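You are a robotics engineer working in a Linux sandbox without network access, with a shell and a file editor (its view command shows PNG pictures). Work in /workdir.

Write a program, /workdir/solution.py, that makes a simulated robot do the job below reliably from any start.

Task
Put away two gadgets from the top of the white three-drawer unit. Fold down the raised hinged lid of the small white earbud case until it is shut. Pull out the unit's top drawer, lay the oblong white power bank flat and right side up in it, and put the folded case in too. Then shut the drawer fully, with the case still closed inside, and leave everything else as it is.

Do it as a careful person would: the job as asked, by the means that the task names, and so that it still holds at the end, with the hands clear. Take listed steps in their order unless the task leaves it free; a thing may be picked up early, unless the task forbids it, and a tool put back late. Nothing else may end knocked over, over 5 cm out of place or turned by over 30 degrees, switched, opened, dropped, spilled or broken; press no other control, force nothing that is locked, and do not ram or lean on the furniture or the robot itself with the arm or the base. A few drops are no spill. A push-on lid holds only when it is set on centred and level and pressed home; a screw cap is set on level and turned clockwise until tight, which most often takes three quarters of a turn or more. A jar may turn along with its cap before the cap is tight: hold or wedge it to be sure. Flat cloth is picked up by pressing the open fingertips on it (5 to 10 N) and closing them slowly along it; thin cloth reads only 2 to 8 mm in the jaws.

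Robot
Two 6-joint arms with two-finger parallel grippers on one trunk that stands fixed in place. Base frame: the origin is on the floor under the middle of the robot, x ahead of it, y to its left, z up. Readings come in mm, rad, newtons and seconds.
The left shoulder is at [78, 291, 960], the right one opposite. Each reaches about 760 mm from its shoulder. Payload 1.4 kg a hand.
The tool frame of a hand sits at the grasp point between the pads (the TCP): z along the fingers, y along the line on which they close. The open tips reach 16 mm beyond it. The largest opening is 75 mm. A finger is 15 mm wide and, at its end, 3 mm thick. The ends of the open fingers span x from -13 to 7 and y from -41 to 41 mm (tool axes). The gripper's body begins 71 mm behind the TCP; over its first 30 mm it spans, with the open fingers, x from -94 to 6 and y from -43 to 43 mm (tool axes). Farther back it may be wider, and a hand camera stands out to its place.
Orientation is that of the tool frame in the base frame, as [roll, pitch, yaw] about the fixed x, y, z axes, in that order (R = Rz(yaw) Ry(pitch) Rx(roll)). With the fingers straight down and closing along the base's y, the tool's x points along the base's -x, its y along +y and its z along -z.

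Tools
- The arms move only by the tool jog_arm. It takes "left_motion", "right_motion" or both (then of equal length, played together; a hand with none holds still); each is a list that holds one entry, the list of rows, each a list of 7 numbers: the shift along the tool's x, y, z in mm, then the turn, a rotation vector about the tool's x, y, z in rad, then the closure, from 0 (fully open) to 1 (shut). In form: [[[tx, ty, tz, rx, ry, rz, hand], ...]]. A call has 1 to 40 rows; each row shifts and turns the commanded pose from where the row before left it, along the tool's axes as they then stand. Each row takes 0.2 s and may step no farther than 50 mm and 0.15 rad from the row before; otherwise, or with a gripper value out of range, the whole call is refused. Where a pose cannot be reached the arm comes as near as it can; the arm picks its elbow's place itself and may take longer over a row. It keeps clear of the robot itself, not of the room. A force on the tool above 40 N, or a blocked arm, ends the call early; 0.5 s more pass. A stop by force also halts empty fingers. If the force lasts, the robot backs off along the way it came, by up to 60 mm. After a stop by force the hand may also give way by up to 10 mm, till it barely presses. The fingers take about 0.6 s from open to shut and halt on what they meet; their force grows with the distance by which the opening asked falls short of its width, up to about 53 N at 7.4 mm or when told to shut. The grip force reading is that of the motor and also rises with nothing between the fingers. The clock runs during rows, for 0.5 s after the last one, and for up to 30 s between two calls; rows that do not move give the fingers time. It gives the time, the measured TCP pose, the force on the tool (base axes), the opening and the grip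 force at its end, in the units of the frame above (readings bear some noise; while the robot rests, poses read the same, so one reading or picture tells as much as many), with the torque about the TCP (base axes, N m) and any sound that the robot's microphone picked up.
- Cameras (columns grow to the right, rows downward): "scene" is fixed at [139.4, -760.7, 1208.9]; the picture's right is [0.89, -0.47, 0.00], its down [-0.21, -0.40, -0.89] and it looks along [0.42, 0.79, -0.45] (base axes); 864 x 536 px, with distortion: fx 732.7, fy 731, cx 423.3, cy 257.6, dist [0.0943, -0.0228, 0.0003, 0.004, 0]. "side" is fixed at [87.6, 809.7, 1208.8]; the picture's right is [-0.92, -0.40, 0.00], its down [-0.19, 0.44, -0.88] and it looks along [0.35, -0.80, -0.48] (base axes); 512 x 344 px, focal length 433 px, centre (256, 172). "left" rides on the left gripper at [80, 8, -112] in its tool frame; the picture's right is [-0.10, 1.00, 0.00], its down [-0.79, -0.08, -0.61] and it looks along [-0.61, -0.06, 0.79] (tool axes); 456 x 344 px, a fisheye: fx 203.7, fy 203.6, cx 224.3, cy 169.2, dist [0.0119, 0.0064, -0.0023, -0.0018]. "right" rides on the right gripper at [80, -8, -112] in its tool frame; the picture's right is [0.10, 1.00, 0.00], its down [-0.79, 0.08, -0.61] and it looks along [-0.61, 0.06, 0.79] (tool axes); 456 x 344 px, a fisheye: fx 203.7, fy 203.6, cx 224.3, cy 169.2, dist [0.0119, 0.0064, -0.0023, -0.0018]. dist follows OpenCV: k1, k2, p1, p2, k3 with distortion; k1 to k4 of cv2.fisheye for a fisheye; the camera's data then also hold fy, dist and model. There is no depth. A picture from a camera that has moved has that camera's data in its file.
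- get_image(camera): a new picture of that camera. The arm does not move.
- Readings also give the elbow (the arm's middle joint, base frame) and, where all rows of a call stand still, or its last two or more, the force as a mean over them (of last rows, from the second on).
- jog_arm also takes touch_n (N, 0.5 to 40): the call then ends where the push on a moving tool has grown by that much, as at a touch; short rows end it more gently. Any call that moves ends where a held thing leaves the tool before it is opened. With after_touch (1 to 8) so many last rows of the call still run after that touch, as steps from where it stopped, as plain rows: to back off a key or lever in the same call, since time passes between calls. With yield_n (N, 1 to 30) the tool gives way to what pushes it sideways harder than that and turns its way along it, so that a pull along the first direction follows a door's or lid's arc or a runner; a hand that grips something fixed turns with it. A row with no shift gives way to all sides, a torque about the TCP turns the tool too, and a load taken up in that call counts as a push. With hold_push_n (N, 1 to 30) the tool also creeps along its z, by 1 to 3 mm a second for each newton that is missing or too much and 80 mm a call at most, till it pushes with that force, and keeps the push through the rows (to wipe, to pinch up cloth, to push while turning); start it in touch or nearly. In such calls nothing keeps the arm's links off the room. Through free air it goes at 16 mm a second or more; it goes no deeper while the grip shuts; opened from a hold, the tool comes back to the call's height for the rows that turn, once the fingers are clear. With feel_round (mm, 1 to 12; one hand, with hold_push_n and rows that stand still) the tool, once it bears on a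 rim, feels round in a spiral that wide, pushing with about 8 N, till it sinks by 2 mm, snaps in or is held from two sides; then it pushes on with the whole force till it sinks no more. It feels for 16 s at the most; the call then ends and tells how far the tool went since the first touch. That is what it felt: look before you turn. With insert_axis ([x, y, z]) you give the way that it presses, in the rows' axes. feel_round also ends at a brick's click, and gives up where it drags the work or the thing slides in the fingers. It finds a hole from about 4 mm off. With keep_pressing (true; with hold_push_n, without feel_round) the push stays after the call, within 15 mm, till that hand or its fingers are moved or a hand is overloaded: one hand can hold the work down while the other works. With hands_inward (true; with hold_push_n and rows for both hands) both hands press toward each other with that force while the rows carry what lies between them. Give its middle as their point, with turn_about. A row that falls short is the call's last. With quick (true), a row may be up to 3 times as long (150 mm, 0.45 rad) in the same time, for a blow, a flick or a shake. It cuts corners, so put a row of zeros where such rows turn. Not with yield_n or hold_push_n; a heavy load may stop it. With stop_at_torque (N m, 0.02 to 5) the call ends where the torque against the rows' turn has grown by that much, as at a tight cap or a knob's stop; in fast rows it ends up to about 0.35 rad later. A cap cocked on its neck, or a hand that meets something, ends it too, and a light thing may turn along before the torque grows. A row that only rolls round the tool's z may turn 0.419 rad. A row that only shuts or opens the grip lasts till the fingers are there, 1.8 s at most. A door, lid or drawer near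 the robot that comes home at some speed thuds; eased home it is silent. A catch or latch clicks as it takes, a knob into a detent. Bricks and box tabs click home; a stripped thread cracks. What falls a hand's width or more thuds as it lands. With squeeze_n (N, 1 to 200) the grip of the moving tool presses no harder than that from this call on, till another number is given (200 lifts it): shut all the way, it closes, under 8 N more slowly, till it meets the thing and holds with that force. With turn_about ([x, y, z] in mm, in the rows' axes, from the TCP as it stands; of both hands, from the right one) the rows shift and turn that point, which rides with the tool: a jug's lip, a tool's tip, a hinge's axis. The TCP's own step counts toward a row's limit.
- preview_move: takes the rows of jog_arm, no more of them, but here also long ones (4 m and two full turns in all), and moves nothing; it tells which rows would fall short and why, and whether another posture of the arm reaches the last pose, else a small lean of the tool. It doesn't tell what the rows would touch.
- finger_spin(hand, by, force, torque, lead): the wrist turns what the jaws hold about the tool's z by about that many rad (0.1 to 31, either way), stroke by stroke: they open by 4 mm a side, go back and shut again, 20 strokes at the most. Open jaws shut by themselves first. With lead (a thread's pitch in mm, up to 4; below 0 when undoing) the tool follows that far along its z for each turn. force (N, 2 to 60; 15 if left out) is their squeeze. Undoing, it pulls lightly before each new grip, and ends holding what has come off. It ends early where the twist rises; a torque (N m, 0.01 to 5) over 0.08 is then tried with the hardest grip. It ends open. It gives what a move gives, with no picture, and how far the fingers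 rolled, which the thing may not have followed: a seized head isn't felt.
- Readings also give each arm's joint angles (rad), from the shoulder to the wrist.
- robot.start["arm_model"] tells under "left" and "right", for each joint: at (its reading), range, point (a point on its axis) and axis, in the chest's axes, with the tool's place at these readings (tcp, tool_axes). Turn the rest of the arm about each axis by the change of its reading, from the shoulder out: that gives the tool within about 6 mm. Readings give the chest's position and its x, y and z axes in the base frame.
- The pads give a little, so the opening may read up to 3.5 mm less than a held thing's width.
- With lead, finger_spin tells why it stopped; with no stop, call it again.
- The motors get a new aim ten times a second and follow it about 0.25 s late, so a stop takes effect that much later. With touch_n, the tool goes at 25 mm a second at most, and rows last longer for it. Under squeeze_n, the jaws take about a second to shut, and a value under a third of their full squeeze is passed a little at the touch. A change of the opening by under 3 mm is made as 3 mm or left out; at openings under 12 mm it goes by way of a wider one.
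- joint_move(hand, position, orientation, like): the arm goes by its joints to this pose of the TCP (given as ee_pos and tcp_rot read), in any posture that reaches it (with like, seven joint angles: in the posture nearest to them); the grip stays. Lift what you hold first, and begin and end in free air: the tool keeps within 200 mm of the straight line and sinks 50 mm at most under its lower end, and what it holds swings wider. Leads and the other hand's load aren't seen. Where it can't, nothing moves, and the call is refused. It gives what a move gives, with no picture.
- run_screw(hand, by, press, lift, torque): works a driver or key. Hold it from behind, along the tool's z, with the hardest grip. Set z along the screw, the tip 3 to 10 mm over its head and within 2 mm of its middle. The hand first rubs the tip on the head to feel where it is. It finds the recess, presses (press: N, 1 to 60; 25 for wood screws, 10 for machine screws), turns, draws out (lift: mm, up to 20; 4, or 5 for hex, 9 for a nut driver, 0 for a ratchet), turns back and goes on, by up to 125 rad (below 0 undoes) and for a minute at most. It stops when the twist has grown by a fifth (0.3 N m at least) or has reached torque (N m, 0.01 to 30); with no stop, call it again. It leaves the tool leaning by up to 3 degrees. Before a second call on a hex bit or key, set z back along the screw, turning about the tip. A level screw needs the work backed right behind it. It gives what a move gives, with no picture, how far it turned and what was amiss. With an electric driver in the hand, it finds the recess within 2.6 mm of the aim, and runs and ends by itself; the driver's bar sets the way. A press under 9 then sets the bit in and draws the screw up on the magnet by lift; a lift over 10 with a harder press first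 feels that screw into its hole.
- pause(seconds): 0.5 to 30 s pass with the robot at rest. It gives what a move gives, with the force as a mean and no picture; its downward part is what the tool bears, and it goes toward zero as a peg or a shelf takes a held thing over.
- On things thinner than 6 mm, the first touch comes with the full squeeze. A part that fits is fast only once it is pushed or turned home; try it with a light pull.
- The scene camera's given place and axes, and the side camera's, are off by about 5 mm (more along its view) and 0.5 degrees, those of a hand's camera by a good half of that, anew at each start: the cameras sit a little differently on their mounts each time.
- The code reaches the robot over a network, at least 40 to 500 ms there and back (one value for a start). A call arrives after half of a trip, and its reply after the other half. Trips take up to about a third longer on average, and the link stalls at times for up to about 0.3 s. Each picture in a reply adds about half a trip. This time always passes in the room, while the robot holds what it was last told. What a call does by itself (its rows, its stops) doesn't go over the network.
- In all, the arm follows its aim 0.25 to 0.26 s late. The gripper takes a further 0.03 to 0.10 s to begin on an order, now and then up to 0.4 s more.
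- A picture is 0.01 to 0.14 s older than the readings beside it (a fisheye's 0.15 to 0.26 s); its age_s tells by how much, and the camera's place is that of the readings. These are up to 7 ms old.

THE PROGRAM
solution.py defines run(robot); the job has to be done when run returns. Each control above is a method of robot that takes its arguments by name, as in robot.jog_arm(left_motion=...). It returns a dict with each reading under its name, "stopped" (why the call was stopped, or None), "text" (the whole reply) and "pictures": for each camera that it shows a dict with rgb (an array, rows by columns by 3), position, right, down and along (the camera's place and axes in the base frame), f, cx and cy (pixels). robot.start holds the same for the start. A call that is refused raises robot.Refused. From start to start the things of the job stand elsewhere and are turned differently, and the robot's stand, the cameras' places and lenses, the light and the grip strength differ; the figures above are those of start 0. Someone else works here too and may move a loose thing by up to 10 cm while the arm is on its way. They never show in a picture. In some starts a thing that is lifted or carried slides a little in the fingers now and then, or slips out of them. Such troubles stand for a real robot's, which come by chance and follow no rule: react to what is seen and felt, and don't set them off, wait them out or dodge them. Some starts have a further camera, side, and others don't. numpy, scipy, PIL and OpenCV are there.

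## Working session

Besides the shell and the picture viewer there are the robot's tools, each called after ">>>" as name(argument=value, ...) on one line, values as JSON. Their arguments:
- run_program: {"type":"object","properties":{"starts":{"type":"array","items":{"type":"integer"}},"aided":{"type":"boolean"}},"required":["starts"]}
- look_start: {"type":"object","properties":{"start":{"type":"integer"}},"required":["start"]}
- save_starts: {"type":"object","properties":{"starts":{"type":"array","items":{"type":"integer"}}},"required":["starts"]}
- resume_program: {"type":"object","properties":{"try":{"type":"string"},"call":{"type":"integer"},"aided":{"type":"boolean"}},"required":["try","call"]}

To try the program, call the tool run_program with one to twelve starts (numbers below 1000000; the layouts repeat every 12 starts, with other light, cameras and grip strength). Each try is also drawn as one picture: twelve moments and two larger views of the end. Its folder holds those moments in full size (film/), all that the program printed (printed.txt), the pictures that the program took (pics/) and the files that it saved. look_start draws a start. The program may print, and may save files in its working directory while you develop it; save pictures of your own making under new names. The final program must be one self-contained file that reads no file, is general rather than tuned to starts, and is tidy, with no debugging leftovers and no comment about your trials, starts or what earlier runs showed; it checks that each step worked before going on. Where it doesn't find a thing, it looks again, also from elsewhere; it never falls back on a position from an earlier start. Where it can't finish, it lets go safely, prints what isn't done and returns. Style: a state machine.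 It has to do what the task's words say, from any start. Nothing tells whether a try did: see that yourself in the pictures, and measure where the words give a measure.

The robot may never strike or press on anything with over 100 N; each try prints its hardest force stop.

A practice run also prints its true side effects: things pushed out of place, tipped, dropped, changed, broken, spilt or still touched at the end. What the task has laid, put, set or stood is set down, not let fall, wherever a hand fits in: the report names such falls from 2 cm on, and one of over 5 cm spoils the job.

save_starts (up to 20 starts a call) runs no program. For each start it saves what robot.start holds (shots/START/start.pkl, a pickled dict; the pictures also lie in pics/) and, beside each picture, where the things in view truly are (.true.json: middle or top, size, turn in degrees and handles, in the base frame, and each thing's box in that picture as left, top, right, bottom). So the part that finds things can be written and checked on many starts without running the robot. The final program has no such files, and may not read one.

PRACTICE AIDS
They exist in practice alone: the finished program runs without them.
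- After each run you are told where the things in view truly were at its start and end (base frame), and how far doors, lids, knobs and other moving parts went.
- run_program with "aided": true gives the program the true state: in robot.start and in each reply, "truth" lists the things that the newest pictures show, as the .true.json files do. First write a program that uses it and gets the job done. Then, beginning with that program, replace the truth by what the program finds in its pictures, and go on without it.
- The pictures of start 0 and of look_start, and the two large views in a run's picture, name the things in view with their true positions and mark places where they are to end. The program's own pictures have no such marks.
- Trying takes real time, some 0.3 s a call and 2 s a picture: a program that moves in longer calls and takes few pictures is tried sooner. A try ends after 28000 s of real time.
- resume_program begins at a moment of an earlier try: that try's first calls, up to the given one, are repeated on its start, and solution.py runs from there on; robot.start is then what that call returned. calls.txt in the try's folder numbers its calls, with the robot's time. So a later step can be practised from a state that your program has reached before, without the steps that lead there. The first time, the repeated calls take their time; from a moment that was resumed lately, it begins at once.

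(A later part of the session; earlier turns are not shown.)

>>> run_program(starts=[1,2,3,4,5,6], aided=true)

```text
start 1: the program ran to its end; ended at 264 s after 154 calls; force stops 0; side effects: none; picture: runs/007_start1/film.png
truly, at the start (base frame, mm): earbud case lid middle [619.0, 10.0, 741.0], turned to 100.0 degrees (shut 0.0, open 100.0); white unit top drawer middle [625.0, 81.0, 531.0], slid to 12.0 (shut 0.0, open 240.0); white power bank middle [600.0, 130.0, 707.0], turned -90.0 degrees; white unit top drawer top [688.0, 85.0, 464.0], turned -87.0 degrees; earbud case middle [590.0, 10.0, 709.0], turned -90.0 degrees; microphone arm lower link middle [671.0, -161.0, 990.0], turned to -0.0 degrees (shut -10.0, open 25.0); microphone arm swivel middle [665.0, -159.0, 788.0], turned to 0.0 degrees (shut -50.0, open 35.0); microphone cable middle [362.0, -218.0, 1264.0]; white gaming headset middle [735.0, -49.0, 783.0], turned -90.0 degrees; microphone cable to the interface middle [772.0, -193.0, 758.0]; audio interface dim key middle [772.0, -257.0, 788.0], slid to -0.0 (shut 0.0, open 2.0); audio interface mute key middle [773.0, -290.0, 788.0], slid to -0.0 (shut 0.0, open 2.0)
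truly, at the end (base frame, mm): earbud case lid middle [673.0, 170.0, 485.0], turned to -0.0 degrees (shut 0.0, open 100.0); white unit top drawer middle [637.0, 82.0, 531.0], slid to -0.0 (shut 0.0, open 240.0); white power bank middle [655.0, 50.0, 471.0], turned -75.0 degrees; white unit top drawer top [700.0, 86.0, 464.0], turned -87.0 degrees; microphone cable middle [362.0, -218.0, 1264.0]; microphone arm lower link middle [671.0, -161.0, 990.0], turned to -0.0 degrees (shut -10.0, open 25.0); microphone arm swivel middle [665.0, -159.0, 788.0], turned to 0.0 degrees (shut -50.0, open 35.0)
truly, parts that move: earbud case lid turns from 0 (shut) to 100 (open) degrees: 100 at the start, -0 to 100 on the way, -0 at the end; white unit top drawer slides from 0 (shut) to 240 (open) mm: 12 at the start, -0 to 215.5 on the way, -0 at the end; microphone arm lower link turns from -10 (shut) to 25 (open) degrees: -0 at the start, -0 to -0 on the way, -0 at the end; microphone arm swivel turns from -50 (shut) to 35 (open) degrees: 0 at the start, 0 to 0 on the way, 0 at the end; audio interface dim key slides from 0 (shut) to 2 (open) mm: -0 at the start, -0 to -0 on the way, -0 at the end; audio interface mute key slides from 0 (shut) to 2 (open) mm: -0 at the start, -0 to -0 on the way, -0 at the end; audio interface low cut key slides from 0 (shut) to 2 (open) mm: -0 at the start, -0 to -0 on the way, -0 at the end; audio interface monitor knob turns from 0 (shut) to 270 (open) degrees: 180 at the start, 180 to 180 on the way, 180 at the end
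31.6 q3 1.14 lag [ -4.5  17.2 -21.2  10.2   9.2  -4. ]
pressed #109 t=185.1 miss [3.  0.5 1.5] [ 0.  -0.3  0.2] F [-3.3, 1.0, 7.4] op 59.6 32.2 q3 1.098 lag [ -3.5  27.3 -13.2  -3.   -2.8   3. ]
released #111 t=187.6 miss [ 4.6 -0.1  2.6] [ 0.1 -0.4  0.1] F [-2.5, 1.6, 1.5] op 74.6 0.1 q3 1.094 lag [-3.5  2.8  0.1 -3.3 -2.9 -0.2]
 look#115 left share 0.00 n 9 d [0. 0. 0.] [0. 0. 0.] slide 214.5 true 214.4 | ([441.0, 37.0, 471.0], -75.0, 0) ([458.0, 157.0, 473.0], -26.0, 0)
   truth earbud case [-76.   85.9 464. ] 60 0 0
 look#119 left share 0.77 n 87 d [-1.1 -0.7 -0.2] [ 0.1 -0.3  0.1] slide 214.1 true 214.4 | ([441.0, 37.0, 471.0], -75.0, 0) ([458.0, 157.0, 473.0], -26.0, 0)
   truth power bank [-100.3  -32.9  464. ] 11 0 0
   truth earbud case [-76.   85.9 464. ] 60 0 0
plan left [-249.7   10.   584.6] yaw -90 lean -10 cant 15 [-35.6  10.  584.6] yaw -90 lean -10 cant 20
 look#126 left share 0.85 n 70 d [ 4.  -1.9 -0.2] [-0.3  0.  -0.1] slide 214.9 true 214.4 | ([441.0, 37.0, 471.0], -75.0, 0) ([458.0, 157.0, 473.0], -26.0, 0)
 look#130 left share 0.83 n 47 d [-0.   0.7 -0.3] [0.  0.1 0. ] slide 215.3 true 214.4 | ([441.0, 37.0, 471.0], -75.0, 0) ([458.0, 157.0, 473.0], -26.0, 0)
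over bar #130 t=219.3 miss [-0.1 -0.9 -0.5] [ 0.1 -0.   0.1] F [-1.5, 0.9, 3.1] op 23.6 0.1 q3 1.834 lag [-7.6 11.6 -3.6 -7.3 -5.2 -8.2]
at bar #131 t=222.2 miss [-1.  -0.1 -0. ] [-0.  -0.1  0.1] F [-0.9, 2.1, 2.8] op 23.6 0.0 q3 1.789 lag [ -8.5  13.8 -10.6  -1.9   3.8  -7.6]
moved #133 t=230.5 miss [-13.7   0.4  -2.8] [2.1 0.4 0.3] F [-7.7, 2.9, 4.9] op 9.2 11.2 q3 1.014 lag [-16.8  20.4 -29.  -21.7  21.5 -25.6]
   !! 138 238.2 thud None
settled #141 t=242.8 miss [ 2.6  1.9 -3.5] [3.6 0.9 0.6] F [-10.4, 2.1, 5.4] op 9.2 11.1 q3 0.824 lag [-27.6  23.1 -39.1 -45.5  29.  -39.4]
 look#147 left share 0.59 n 131 d [-1.8  1.4 -0.7] [ 0.1 -0.1 -0.1] slide 0.7 true -0.0 | ([655.0, 50.0, 471.0], -75.0, 0) ([673.0, 170.0, 473.0], -26.0, 0)
 look#151 left share 0.75 n 221 d [ 1.1 -1.   1. ] [ 0.  -0.2  0.2] slide 0.3 true -0.0 | ([655.0, 50.0, 471.0], -75.0, 0) ([673.0, 170.0, 473.0], -26.0, 0)

start 2: the program ran to its end; ended at 268 s after 174 calls; force stops 0; side effects: none; picture: runs/007_start2/film.png
truly, at the start (base frame, mm): earbud case lid middle [619.0, -40.0, 741.0], turned to 100.0 degrees (shut 0.0, open 100.0); white unit top drawer middle [625.0, 31.0, 531.0], slid to 12.0 (shut 0.0, open 240.0); white power bank middle [600.0, 80.0, 707.0], turned -90.0 degrees; white unit top drawer top [688.0, 35.0, 464.0], turned -87.0 degrees; earbud case middle [590.0, -40.0, 709.0], turned -90.0 degrees; microphone arm lower link middle [671.0, -211.0, 990.0], turned to -0.0 degrees (shut -10.0, open 25.0); microphone cable middle [362.0, -268.0, 1264.0]; microphone arm swivel middle [665.0, -209.0, 788.0], turned to 0.0 degrees (shut -50.0, open 35.0)
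truly, at the end (base frame, mm): earbud case lid middle [679.0, 63.0, 485.0], turned to -0.0 degrees (shut 0.0, open 100.0); white unit top drawer middle [637.0, 32.0, 531.0], slid to -0.0 (shut 0.0, open 240.0); white power bank middle [654.0, -4.0, 471.0], turned -66.0 degrees; white unit top drawer top [700.0, 36.0, 464.0], turned -87.0 degrees; earbud case middle [679.0, 63.0, 473.0], turned -27.0 degrees; microphone cable middle [362.0, -268.0, 1264.0]; microphone arm lower link middle [671.0, -211.0, 990.0], turned to -0.0 degrees (shut -10.0, open 25.0); microphone arm swivel middle [665.0, -209.0, 788.0], turned to 0.0 degrees (shut -50.0, open 35.0)
truly, parts that move: earbud case lid turns from 0 (shut) to 100 (open) degrees: 100 at the start, -0 to 100 on the way, -0 at the end; white unit top drawer slides from 0 (shut) to 240 (open) mm: 12 at the start, -0 to 216.4 on the way, -0 at the end; microphone arm lower link turns from -10 (shut) to 25 (open) degrees: -0 at the start, -0 to -0 on the way, -0 at the end; microphone arm swivel turns from -50 (shut) to 35 (open) degrees: 0 at the start, 0 to 0 on the way, 0 at the end; audio interface monitor knob turns from 0 (shut) to 270 (open) degrees: 180 at the start, 180 to 180 on the way, 180 at the end; audio interface gain knob turns from 0 (shut) to 270 (open) degrees: 0 at the start, 0 to 0 on the way, 0 at the end; white unit middle drawer slides from 0 (shut) to 240 (open) mm: 0 at the start, 0 to 0 on the way, 0 at the end; white unit bottom drawer slides from 0 (shut) to 240 (open) mm: 0 at the start, 0 to 0 on the way, 0 at the end
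  0.9  0.4] F [-2.5, -2.0, 3.5] op 59.6 30.8 q3 0.969 lag [-2.  11.5 -4.3 -9.8  4.4  3.2]
pressed #129 t=194.1 miss [2.1 0.4 1. ] [0.2 0.  0.2] F [-3.9, -2.7, 5.5] op 59.6 30.6 q3 0.929 lag [-2.  21.2 -6.6 -0.1  4.4  2.2]
released #131 t=196.4 miss [2.  0.4 1.4] [0.1 0.1 0.2] F [-0.8, -0.5, 0.1] op 74.7 0.0 q3 0.93 lag [ 0.1 -2.   3.5 -7.6  0.4  1.7]
 look#135 right share 0.14 n 17 d [0. 0. 0.] [-0.  0. -0.] slide 213.6 true 214.8 | ([440.0, -17.0, 471.0], -66.0, 0) ([465.0, 50.0, 473.0], -27.0, 0)
   truth earbud case [-72.5  28.6 464. ] 59 0 0
 look#139 right share 0.73 n 102 d [-0.6  0.4 -0.4] [-0.2 -0.1  0.1] slide 213.2 true 214.8 | ([440.0, -17.0, 471.0], -66.0, 0) ([465.0, 50.0, 473.0], -27.0, 0)
   truth power bank [-101.6  -36.8  464. ] 20 0 0
   truth earbud case [-72.5  28.6 464. ] 59 0 0
plan left [-248.8   10.   584.6] yaw -90 lean 0 cant 15 [-35.6  10.  584.6] yaw -90 lean 5 cant 20
 look#146 left share 0.69 n 82 d [4.9 0.6 0.1] [-0.3  0.1 -0.4] slide 214.5 true 214.8 | ([440.0, -17.0, 471.0], -66.0, 0) ([465.0, 50.0, 473.0], -27.0, 0)
 look#150 left share 0.71 n 60 d [-0.7 -0.1  0.2] [0.  0.  0.1] slide 214.5 true 214.8 | ([440.0, -17.0, 471.0], -66.0, 0) ([465.0, 50.0, 473.0], -27.0, 0)
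over bar #150 t=225.9 miss [ 0.3 -2.   0.5] [-0.3 -0.2 -0.4] F [-2.0, 0.6, 2.5] op 23.7 0.0 q3 1.791 lag [-3.6 14.2 -8.7 -3.2 -6.3 -8.6]
at bar #151 t=228.4 miss [ 1.8 -1.4  0.9] [-0.3 -0.4 -0. ] F [-1.3, 1.8, 3.2] op 23.7 0.1 q3 1.717 lag [ -2.8  17.2 -12.8   2.7  -6.4  -0.7]
moved #153 t=236.8 miss [-13.6  -2.9  -3.1] [ 2.2  0.  -0.7] F [-7.2, 1.9, 4.5] op 9.2 9.6 q3 1.021 lag [-17.2  16.8 -15.8 -23.6  15.5 -33.4]
settled #161 t=248.2 miss [ 4.4 -2.4 -4.5] [ 4.   0.2 -0.7] F [-14.6, 6.1, 10.1] op 9.2 10.8 q3 0.81 lag [-24.5  11.8  -5.2 -56.9  29.7 -43.4]
 look#167 left share 0.63 n 133 d [-2.6 -0.5  0.6] [ 0.1 -0.3  0.1] slide -0.2 true -0.0 | ([654.0, -4.0, 471.0], -66.0, 0) ([679.0, 63.0, 473.0], -27.0, 0)
 look#171 left share 0.74 n 201 d [ 0.9 -0.9 -1.1] [-0.  -0.1 -0. ] slide -0.4 true -0.0 | ([654.0, -4.0, 471.0], -66.0, 0) ([679.0, 63.0, 473.0], -27.0, 0)

start 3: the program ran to its end; ended at 242 s after 153 calls; force stops 0; side effects: none; picture: runs/007_start3/film.png
truly, at the start (base frame, mm): earbud case lid middle [619.0, -40.0, 741.0], turned to 100.0 degrees (shut 0.0, open 100.0); white unit top drawer middle [625.0, 31.0, 531.0], slid to 12.0 (shut 0.0, open 240.0); white power bank middle [600.0, 80.0, 707.0], turned -90.0 degrees; white unit top drawer top [688.0, 35.0, 464.0], turned -87.0 degrees; earbud case middle [590.0, -40.0, 709.0], turned -90.0 degrees; microphone arm lower link middle [671.0, -211.0, 990.0], turned to -0.0 degrees (shut -10.0, open 25.0); microphone cable middle [362.0, -268.0, 1264.0]; microphone arm swivel middle [665.0, -209.0, 788.0], turned to 0.0 degrees (shut -50.0, open 35.0); white gaming headset middle [735.0, -99.0, 783.0], turned -90.0 degrees
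truly, at the end (base frame, mm): earbud case lid middle [647.0, 91.0, 485.0], turned to -0.0 degrees (shut 0.0, open 100.0); white unit top drawer middle [637.0, 32.0, 531.0], slid to -0.0 (shut 0.0, open 240.0); white power bank middle [658.0, -4.0, 471.0], turned -69.0 degrees; white unit top drawer top [700.0, 36.0, 464.0], turned -87.0 degrees; microphone cable middle [362.0, -268.0, 1264.0]; microphone arm lower link middle [671.0, -211.0, 990.0], turned to -0.0 degrees (shut -10.0, open 25.0); microphone arm swivel middle [665.0, -209.0, 788.0], turned to 0.0 degrees (shut -50.0, open 35.0)
truly, parts that move: earbud case lid turns from 0 (shut) to 100 (open) degrees: 100 at the start, -0 to 100 on the way, -0 at the end; white unit top drawer slides from 0 (shut) to 240 (open) mm: 12 at the start, -0 to 212.4 on the way, -0 at the end; microphone arm lower link turns from -10 (shut) to 25 (open) degrees: -0 at the start, -0 to -0 on the way, -0 at the end; microphone arm swivel turns from -50 (shut) to 35 (open) degrees: 0 at the start, 0 to 0 on the way, 0 at the end; audio interface monitor knob turns from 0 (shut) to 270 (open) degrees: 180 at the start, 180 to 180 on the way, 180 at the end; audio interface gain knob turns from 0 (shut) to 270 (open) degrees: 0 at the start, 0 to 0 on the way, 0 at the end; white unit middle drawer slides from 0 (shut) to 240 (open) mm: 0 at the start, 0 to 0 on the way, 0 at the end; white unit bottom drawer slides from 0 (shut) to 240 (open) mm: 0 at the start, 0 to 0 on the way, 0 at the end
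 4.4] [-0.1  0.1  0.1] F [0.0, 1.2, 1.3] op 59.6 28.6 q3 0.925 lag [-3.2  7.9  4.3 -1.7 -4.5 -3.6]
pressed #108 t=168.3 miss [4.1 2.9 5.1] [ 0.1 -0.4 -0.2] F [-3.1, -2.8, 4.5] op 59.6 27.9 q3 0.906 lag [-4.2 16.5  1.5  2.4 -4.5 -3.6]
released #110 t=170.5 miss [5.8 4.2 6.2] [ 0.1 -0.4 -0.2] F [-0.8, -0.8, 1.4] op 74.5 0.1 q3 0.894 lag [-2.1 -2.5 11.1 -7.6 -0.8 -0.5]
 look#114 right share 0.00 n 5 d [0. 0. 0.] [-0. -0.  0.] slide 210.6 true 211.0 | ([447.0, -17.0, 471.0], -69.0, 0) ([436.0, 78.0, 473.0], -10.0, 0)
   truth earbud case [-99.8  58.3 464. ] 76 0 0
 look#118 right share 0.51 n 94 d [-2.3  3.1 -0.9] [-0.4 -0.2 -0.3] slide 209.8 true 211.0 | ([447.0, -17.0, 471.0], -69.0, 0) ([436.0, 78.0, 473.0], -10.0, 0)
   truth power bank [-94.6 -37.2 464. ] 18 0 0
   truth earbud case [-99.8  58.3 464. ] 76 0 0
plan left [-245.4   10.   584.6] yaw -90 lean 0 cant 15 [-35.6  10.  584.6] yaw -90 lean 5 cant 20
 look#125 left share 0.75 n 81 d [ 4.8  0.5 -0.8] [-0.3  0.3 -0.2] slide 210.9 true 211.0 | ([447.0, -17.0, 471.0], -69.0, 0) ([436.0, 78.0, 473.0], -10.0, 0)
 look#129 left share 0.83 n 59 d [0.  0.2 1. ] [0.1 0.  0. ] slide 211.2 true 211.0 | ([447.0, -17.0, 471.0], -69.0, 0) ([436.0, 78.0, 473.0], -10.0, 0)
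over bar #129 t=200.8 miss [0.9 1.9 0.7] [ 0.1  0.2 -0.1] F [-2.5, 2.6, 2.0] op 25.3 0.1 q3 1.806 lag [ 0.1  8.5 -3.6 -5.6 -6.3 -2.5]
at bar #130 t=203.2 miss [1.6 0.2 1. ] [-0.1  0.1 -0.1] F [-1.0, 1.6, 2.6] op 25.3 0.1 q3 1.724 lag [-1.1 10.7 -0.5 -9.8 -8.  -1.7]
moved #132 t=211.2 miss [-13.6  -0.9  -2.4] [ 2.9  0.4 -0.7] F [-6.5, 2.7, 5.6] op 9.4 27.8 q3 1.056 lag [-13.    9.7   3.8 -45.4  18.6 -29.5]
settled #140 t=222.7 miss [ 2.7  0.1 -3.4] [ 4.7  0.9 -0.7] F [-11.6, 3.5, 8.5] op 9.4 27.5 q3 0.859 lag [-22.7   8.3   8.  -80.9  29.1 -43. ]
 look#146 left share 0.73 n 131 d [-1.3 -0.3  0.7] [ 0.1 -0.1 -0. ] slide -0.5 true -0.0 | ([658.0, -4.0, 471.0], -69.0, 0) ([647.0, 91.0, 473.0], -10.0, 0)
 look#150 left share 0.78 n 220 d [ 0.  -1.8 -0.5] [ 0.  -0.1  0.1] slide -0.0 true -0.0 | ([658.0, -4.0, 471.0], -69.0, 0) ([647.0, 91.0, 473.0], -10.0, 0)

start 4: the program ran to its end; ended at 252 s after 156 calls; force stops 0; side effects: none; picture: runs/007_start4/film.png
truly, at the start (base frame, mm): earbud case lid middle [619.0, -40.0, 741.0], turned to 100.0 degrees (shut 0.0, open 100.0); white unit top drawer middle [625.0, 31.0, 531.0], slid to 12.0 (shut 0.0, open 240.0); white power bank middle [600.0, 80.0, 707.0], turned -90.0 degrees; earbud case middle [590.0, -40.0, 709.0], turned -90.0 degrees; microphone cable middle [362.0, -268.0, 1264.0]; microphone arm lower link middle [671.0, -211.0, 990.0], turned to -0.0 degrees (shut -10.0, open 25.0); microphone arm swivel middle [665.0, -209.0, 788.0], turned to 0.0 degrees (shut -50.0, open 35.0)
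truly, at the end (base frame, mm): earbud case lid middle [646.0, 92.0, 485.0], turned to -0.0 degrees (shut 0.0, open 100.0); white unit top drawer middle [637.0, 32.0, 531.0], slid to -0.0 (shut 0.0, open 240.0); white power bank middle [655.0, -3.0, 471.0], turned -68.0 degrees; white unit top drawer top [700.0, 36.0, 464.0], turned -87.0 degrees; microphone cable middle [362.0, -268.0, 1264.0]; microphone arm lower link middle [671.0, -211.0, 990.0], turned to -0.0 degrees (shut -10.0, open 25.0); microphone arm swivel middle [665.0, -209.0, 788.0], turned to 0.0 degrees (shut -50.0, open 35.0)
truly, parts that move: earbud case lid turns from 0 (shut) to 100 (open) degrees: 100 at the start, -0 to 100 on the way, -0 at the end; white unit top drawer slides from 0 (shut) to 240 (open) mm: 12 at the start, -0 to 211.1 on the way, -0 at the end; microphone arm lower link turns from -10 (shut) to 25 (open) degrees: -0 at the start, -0 to -0 on the way, -0 at the end; microphone arm swivel turns from -50 (shut) to 35 (open) degrees: 0 at the start, 0 to 0 on the way, 0 at the end; audio interface monitor knob turns from 0 (shut) to 270 (open) degrees: 180 at the start, 180 to 180 on the way, 180 at the end; audio interface gain knob turns from 0 (shut) to 270 (open) degrees: 0 at the start, 0 to 0 on the way, 0 at the end; white unit middle drawer slides from 0 (shut) to 240 (open) mm: 0 at the start, 0 to 0 on the way, 0 at the end; white unit bottom drawer slides from 0 (shut) to 240 (open) mm: 0 at the start, 0 to 0 on the way, 0 at the end
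 -0. ] F [-5.4, -6.3, 6.9] op 59.6 26.5 q3 0.981 lag [ -5.3  13.6 -10.4  -0.6  -4.8  -2.8]
pressed #111 t=176.0 miss [5.5 6.2 1. ] [ 0.2 -0.8 -0.4] F [-0.3, 0.1, 2.6] op 59.6 26.7 q3 0.913 lag [-5.3 23.7 -1.  -1.2  0.2 -2.8]
released #113 t=178.3 miss [5.7 7.5 2.3] [ 0.3 -0.6 -0.5] F [-3.7, -3.0, 3.7] op 74.6 0.1 q3 0.909 lag [-3.3  1.8  2.2 -8.4 -2.6  1.4]
 look#117 right share 0.00 n 3 d [0. 0. 0.] [ 0. -0. -0.] slide 209.4 true 209.4 | ([446.0, -15.0, 471.0], -68.0, 0) ([437.0, 79.0, 473.0], -11.0, 0)
   truth earbud case [-98.7  59.2 464. ] 76 0 0
 look#121 right share 0.65 n 107 d [-2.   3.2  0.5] [-0.3 -0.3 -0.2] slide 208.7 true 209.4 | ([446.0, -15.0, 471.0], -68.0, 0) ([437.0, 79.0, 473.0], -11.0, 0)
   truth power bank [-95.4 -35.2 464. ] 18 0 0
   truth earbud case [-98.7  59.2 464. ] 76 0 0
plan left [-244.3   10.   584.6] yaw -90 lean -5 cant 15 [-35.6  10.  584.6] yaw -90 lean -0 cant 20
 look#128 left share 0.75 n 78 d [3.9 0.8 0.3] [-0.1  0.3 -0.3] slide 209.6 true 209.4 | ([446.0, -15.0, 471.0], -68.0, 0) ([437.0, 79.0, 473.0], -11.0, 0)
 look#132 left share 0.76 n 55 d [-0.8  0.3 -0.1] [0.1 0.1 0.1] slide 209.7 true 209.4 | ([446.0, -15.0, 471.0], -68.0, 0) ([437.0, 79.0, 473.0], -11.0, 0)
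over bar #132 t=209.7 miss [ 0.5  1.  -0.3] [0.2 0.2 0. ] F [-2.0, 2.4, 2.6] op 23.2 0.0 q3 1.682 lag [ -0.2   8.7   8.8 -17.8  -6.7  -3.9]
at bar #133 t=212.3 miss [1.1 1.8 0.2] [-0.1  0.1 -0.2] F [-1.6, 1.7, 2.6] op 23.2 0.0 q3 1.628 lag [ 1.1 12.6 -0.6 -9.5  0.7 -5.3]
moved #135 t=220.4 miss [-13.3   1.5  -1.4] [ 2.4  0.7 -0.7] F [-6.0, 2.0, 6.2] op 9.4 11.1 q3 0.965 lag [-11.5  17.6  -3.9 -37.3   8.6 -34.2]
settled #143 t=231.7 miss [ 3.4  1.8 -1.8] [ 4.5  0.8 -0.6] F [-11.5, 4.3, 7.4] op 9.4 12.4 q3 0.745 lag [-19.   14.5   8.1 -78.4  30.1 -46.6]
 look#149 left share 0.63 n 132 d [-1.9 -0.  -0.4] [ 0.2 -0.3  0.1] slide -0.5 true -0.0 | ([655.0, -3.0, 471.0], -68.0, 0) ([646.0, 92.0, 473.0], -11.0, 0)
 look#153 left share 0.74 n 235 d [ 0.6 -0.9  0.4] [-0.2  0.   0.1] slide -0.2 true -0.0 | ([655.0, -3.0, 471.0], -68.0, 0) ([646.0, 92.0, 473.0], -11.0, 0)

start 5: the program ran to its end; ended at 176 s after 126 calls; force stops 0; side effects: none; picture: runs/007_start5/film.png
truly, at the start (base frame, mm): earbud case lid middle [569.0, -40.0, 741.0], turned to 100.0 degrees (shut 0.0, open 100.0); white unit top drawer middle [575.0, 31.0, 531.0], slid to 12.0 (shut 0.0, open 240.0); white power bank middle [550.0, 80.0, 707.0], turned -90.0 degrees; earbud case middle [540.0, -40.0, 709.0], turned -90.0 degrees; microphone arm swivel middle [615.0, -209.0, 788.0], turned to 0.0 degrees (shut -50.0, open 35.0); microphone arm lower link middle [624.0, -210.0, 990.0], turned to 0.9 degrees (shut -10.0, open 25.0); white gaming headset middle [685.0, -99.0, 783.0], turned -90.0 degrees; microphone cable to the interface middle [722.0, -243.0, 758.0]; audio interface dim key middle [722.0, -307.0, 788.0], slid to -0.0 (shut 0.0, open 2.0); microphone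 cable middle [320.0, -268.0, 1268.0]; audio interface low cut key middle [755.0, -306.0, 796.0], slid to -0.0 (shut 0.0, open 2.0)
truly, at the end (base frame, mm): earbud case lid middle [536.0, -51.0, 721.0], turned to -0.0 degrees (shut 0.0, open 100.0); white unit top drawer middle [431.0, 22.0, 531.0], slid to 157.0 (shut 0.0, open 240.0); white power bank middle [420.0, -70.0, 471.0], turned -72.0 degrees; white unit top drawer top [493.0, 26.0, 464.0], turned -87.0 degrees; earbud case middle [536.0, -51.0, 709.0], turned -76.0 degrees; microphone cable middle [320.0, -268.0, 1268.0]; microphone arm lower link middle [624.0, -210.0, 990.0], turned to 0.9 degrees (shut -10.0, open 25.0); microphone arm swivel middle [615.0, -209.0, 788.0], turned to 0.0 degrees (shut -50.0, open 35.0); white gaming headset middle [685.0, -99.0, 783.0], turned -90.0 degrees; headset cable middle [718.0, 83.0, 705.0]; headphone plug middle [684.0, -426.0, 765.0], turned -88.0 degrees
truly, parts that move: earbud case lid turns from 0 (shut) to 100 (open) degrees: 100 at the start, -0 to 100 on the way, -0 at the end; white unit top drawer slides from 0 (shut) to 240 (open) mm: 12 at the start, 12 to 157 on the way, 157 at the end; microphone arm swivel turns from -50 (shut) to 35 (open) degrees: 0 at the start, 0 to 0 on the way, 0 at the end; microphone arm lower link turns from -10 (shut) to 25 (open) degrees: 0.9 at the start, 0.9 to 0.9 on the way, 0.9 at the end; audio interface dim key slides from 0 (shut) to 2 (open) mm: -0 at the start, -0 to -0 on the way, -0 at the end; audio interface low cut key slides from 0 (shut) to 2 (open) mm: -0 at the start, -0 to -0 on the way, -0 at the end; audio interface phantom key slides from 0 (shut) to 2 (open) mm: -0 at the start, -0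 to -0 on the way, -0 at the end; audio interface monitor knob turns from 0 (shut) to 270 (open) degrees: 180 at the start, 180 to 180 on the way, 180 at the end
th earbud case [ 42.1 -79.6 700. ] 10 0 0
PICK: no arm can take the earbud case to the drawer
 look#94 left share 0.85 n 121 d [0.7 0.8 0.2] [-0.1 -0.  -0.2] slide 156.1 true 157.0 | ([420.0, -70.0, 471.0], -72.0, 0) ([536.0, -51.0, 709.0], -76.0, 0)
 look#96 left share 0.81 n 122 d [0.  0.1 0.2] [-0.  0. -0.] slide 156.3 true 157.0 | ([420.0, -70.0, 471.0], -72.0, 0) ([536.0, -51.0, 709.0], -76.0, 0)
   truth power bank [-74.8 -91.5 464. ] 15 0 0
   truth earbud case [ 42.1 -79.6 700. ] 10 0 0
PICK: no arm can take the earbud case to the drawer
 look#102 left share 0.78 n 121 d [0.1 0.3 0.3] [-0.1 -0.1 -0.1] slide 156.7 true 157.0 | ([420.0, -70.0, 471.0], -72.0, 0) ([536.0, -51.0, 709.0], -76.0, 0)
 look#104 left share 0.83 n 122 d [0.  0.1 0.2] [-0. -0. -0.] slide 156.7 true 157.0 | ([420.0, -70.0, 471.0], -72.0, 0) ([536.0, -51.0, 709.0], -76.0, 0)
   truth power bank [-74.8 -91.5 464. ] 15 0 0
   truth earbud case [ 42.1 -79.6 700. ] 10 0 0
PICK: no arm can take the earbud case to the drawer
 look#110 left share 0.90 n 122 d [ 0.3 -0.2  0.5] [ 0.  -0.1 -0. ] slide 156.4 true 157.0 | ([420.0, -70.0, 471.0], -72.0, 0) ([536.0, -51.0, 709.0], -76.0, 0)
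 look#112 left share 0.90 n 122 d [-0.   0.1  0. ] [-0.  0. -0.] slide 156.5 true 157.0 | ([420.0, -70.0, 471.0], -72.0, 0) ([536.0, -51.0, 709.0], -76.0, 0)
   truth power bank [-74.8 -91.5 464. ] 15 0 0
   truth earbud case [ 42.1 -79.6 700. ] 10 0 0
PICK: no arm can take the earbud case to the drawer
 look#118 left share 0.93 n 121 d [ 0.1 -0.   0.1] [-0.  0. -0.] slide 156.7 true 157.0 | ([420.0, -70.0, 471.0], -72.0, 0) ([536.0, -51.0, 709.0], -76.0, 0)
 look#120 left share 0.90 n 121 d [ 0. -0.  0.] [-0.  0. -0.] slide 156.8 true 157.0 | ([420.0, -70.0, 471.0], -72.0, 0) ([536.0, -51.0, 709.0], -76.0, 0)
   truth power bank [-74.8 -91.5 464. ] 15 0 0
   truth earbud case [ 42.1 -79.6 700. ] 10 0 0
PICK: no arm can take the earbud case to the drawer
 look#126 left share 0.86 n 121 d [-0.1 -0.1 -0. ] [-0.   0.  -0.1] slide 156.7 true 157.0 | ([420.0, -70.0, 471.0], -72.0, 0) ([536.0, -51.0, 709.0], -76.0, 0)

start 6: the program ran to its end; ended at 308 s after 172 calls; force stops 0; side effects: none; picture: runs/007_start6/film.png
truly, at the start (base frame, mm): earbud case lid middle [619.0, -40.0, 741.0], turned to 100.0 degrees (shut 0.0, open 100.0); white unit top drawer middle [625.0, 31.0, 531.0], slid to 12.0 (shut 0.0, open 240.0); white power bank middle [600.0, 80.0, 707.0], turned -90.0 degrees; white unit top drawer top [688.0, 35.0, 464.0], turned -87.0 degrees; earbud case middle [590.0, -40.0, 709.0], turned -90.0 degrees; microphone arm lower link middle [671.0, -211.0, 990.0], turned to -0.0 degrees (shut -10.0, open 25.0); microphone arm swivel middle [665.0, -209.0, 788.0], turned to 0.0 degrees (shut -50.0, open 35.0); white gaming headset middle [735.0, -99.0, 783.0], turned -90.0 degrees; microphone cable to the interface middle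 [772.0, -243.0, 758.0]
truly, at the end (base frame, mm): earbud case lid middle [644.0, 90.0, 485.0], turned to -0.0 degrees (shut 0.0, open 100.0); white unit top drawer middle [637.0, 32.0, 531.0], slid to -0.0 (shut 0.0, open 240.0); white power bank middle [646.0, 4.0, 471.0], turned -76.0 degrees; white unit top drawer top [700.0, 36.0, 464.0], turned -87.0 degrees; earbud case middle [644.0, 90.0, 473.0], turned -11.0 degrees; microphone arm lower link middle [671.0, -211.0, 990.0], turned to -0.0 degrees (shut -10.0, open 25.0); microphone arm swivel middle [665.0, -209.0, 788.0], turned to 0.0 degrees (shut -50.0, open 35.0)
truly, parts that move: earbud case lid turns from 0 (shut) to 100 (open) degrees: 100 at the start, -0 to 100 on the way, -0 at the end; white unit top drawer slides from 0 (shut) to 240 (open) mm: 12 at the start, -0 to 205.6 on the way, -0 at the end; microphone arm lower link turns from -10 (shut) to 25 (open) degrees: -0 at the start, -0 to -0 on the way, -0 at the end; microphone arm swivel turns from -50 (shut) to 35 (open) degrees: 0 at the start, 0 to 0 on the way, 0 at the end; audio interface mute key slides from 0 (shut) to 2 (open) mm: -0 at the start, -0 to -0 on the way, -0 at the end; audio interface monitor knob turns from 0 (shut) to 270 (open) degrees: 180 at the start, 180 to 180 on the way, 180 at the end; audio interface gain knob turns from 0 (shut) to 270 (open) degrees: 0 at the start, 0 to 0 on the way, 0 at the end; white unit middle drawer slides from 0 (shut) to 240 (open) mm: 0 at the start, 0 to 0 on the way, 0 at the end
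7] op 59.5 30.5 q3 0.906 lag [ 2.7 10.5 -6.8  4.1 -6.1  2.6]
pressed #128 t=226.3 miss [3.5 6.  3.4] [-0.2 -0.8 -0.2] F [1.9, 1.2, 0.5] op 59.5 29.8 q3 0.857 lag [ 2.7 21.4 -2.7  2.2  2.9  1.6]
released #130 t=229.7 miss [4.4 5.7 4.1] [-0.  -1.3 -0.3] F [0.7, 0.1, -0.2] op 74.6 0.1 q3 0.869 lag [  3.    5.1 -14.9  17.6   1.    0.2]
 look#134 right share 0.00 n 5 d [0. 0. 0.] [ 0. -0.  0.] slide 205.1 true 205.3 | ([441.0, -9.0, 471.0], -76.0, 0) ([439.0, 78.0, 473.0], -11.0, 0)
   truth earbud case [-96.8  58.1 464. ] 76 0 0
 look#138 right share 0.64 n 115 d [-1.8  4.  -0.2] [-0.4 -0.6 -0.3] slide 204.6 true 205.3 | ([441.0, -9.0, 471.0], -76.0, 0) ([439.0, 78.0, 473.0], -11.0, 0)
   truth power bank [-100.1  -28.9  464. ] 10 0 0
   truth earbud case [-96.8  58.1 464. ] 76 0 0
plan left [-240.2   10.   584.6] yaw -90 lean -5 cant 15 [-35.6  10.  584.6] yaw -90 lean -0 cant 20
 look#145 left share 0.86 n 77 d [ 2.2  1.5 -0.2] [-0.1  0.1 -0. ] slide 205.5 true 205.3 | ([441.0, -9.0, 471.0], -76.0, 0) ([439.0, 78.0, 473.0], -11.0, 0)
 look#149 left share 0.85 n 55 d [-1.1 -1.3  0.4] [-0.   0.   0.1] slide 205.3 true 205.3 | ([441.0, -9.0, 471.0], -76.0, 0) ([439.0, 78.0, 473.0], -11.0, 0)
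over bar #149 t=263.6 miss [-0.3 -3.4 -0. ] [ 0.1 -0.3 -0.1] F [-1.4, 1.2, 3.0] op 24.3 0.0 q3 1.674 lag [-1.7  6.7  4.  -5.5 -1.1 -0.5]
at bar #150 t=266.7 miss [ 1.2 -0.5  0.3] [-0.3 -0.3 -0.2] F [-3.2, 4.6, 5.4] op 24.3 0.0 q3 1.623 lag [-1.7 10.3 -4.   2.3  5.  -0.3]
moved #152 t=275.2 miss [-12.9   0.5   0.4] [ 2.3  1.3 -0.8] F [-7.3, 3.0, 4.9] op 9.5 30.1 q3 0.941 lag [-15.    8.3  13.5 -57.5   3.3 -36.6]
   !! 156 281.7 thud None
settled #159 t=286.6 miss [ 1.8  1.3 -0.4] [ 4.2  1.4 -0.9] F [-10.1, 3.2, 8.4] op 9.5 30.1 q3 0.74 lag [-20.5   4.8  23.6 -92.7  22.2 -48.1]
 look#165 left share 0.64 n 133 d [-0.8 -0.2 -0.4] [ 0.1 -0.3  0. ] slide 0.0 true -0.0 | ([646.0, 4.0, 471.0], -76.0, 0) ([644.0, 90.0, 473.0], -11.0, 0)
 look#169 left share 0.82 n 221 d [ 0.  -0.8 -0.2] [-0.1  0.2  0.2] slide 0.3 true -0.0 | ([646.0, 4.0, 471.0], -76.0, 0) ([644.0, 90.0, 473.0], -11.0, 0)
```

```bash
cd /workdir; ls; ls src dev runs; wc -l src/*.py; for s in 1 2 3 4 5 6; do echo "== $s"; grep -E '!!|PICK:|FOLD|LAY:' runs/007_start$s/printed.txt | cut -c1-220; done
```

```text
dev
pics
runs
shots
solution.py
src
start0
view
dev:
aided_tail.py
ba.py
build.sh
core.py
edges.py
ex1.py
ex2.py
exbase.py
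exbase2.py
exvis.py
fing.py
handerr.pkl
kin.py
lib.py
over.py
p.pkl
sheet.py
t1.py
t2.py
t3.py
t4.py
t5.py
t6.py
t_lag.py
t_log.py
t_look.py
t_plan.py
t_x.py
test_core.py

runs:
003_start0
004_start0
005_start0
006_start0
007_start1
007_start2
007_start3
007_start4
007_start5
007_start6

src:
a_geo.py
b_edges.py
c_view.py
d_arm.py
e_gadget.py
f_plan.py
g_eyes.py
h_job.py
  136 src/a_geo.py
   81 src/b_edges.py
  164 src/c_view.py
  222 src/d_arm.py
   31 src/e_gadget.py
  130 src/f_plan.py
   86 src/g_eyes.py
  243 src/h_job.py
 1093 total
== 1
   !! 1 2.7 thud None
   !! 19 32.4 thud None
   !! 138 238.2 thud None
== 2
   !! 1 3.4 thud None
   !! 17 26.7 thud None
PICK: the earbud case is not where it was
== 3
   !! 1 3.3 thud None
   !! 15 21.8 thud None
== 4
   !! 1 3.1 thud None
   !! 15 22.9 thud None
== 5
   !! 1 3.2 thud None
   !! 15 23.5 thud None
PICK: no arm can take the earbud case to the drawer
PICK: no arm can take the earbud case to the drawer
PICK: no arm can take the earbud case to the drawer
PICK: no arm can take the earbud case to the drawer
PICK: no arm can take the earbud case to the drawer
== 6
   !! 1 3.6 thud None
   !! 16 27.3 thud None
PICK: the power bank is not where it was
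   !! 156 281.7 thud None
```

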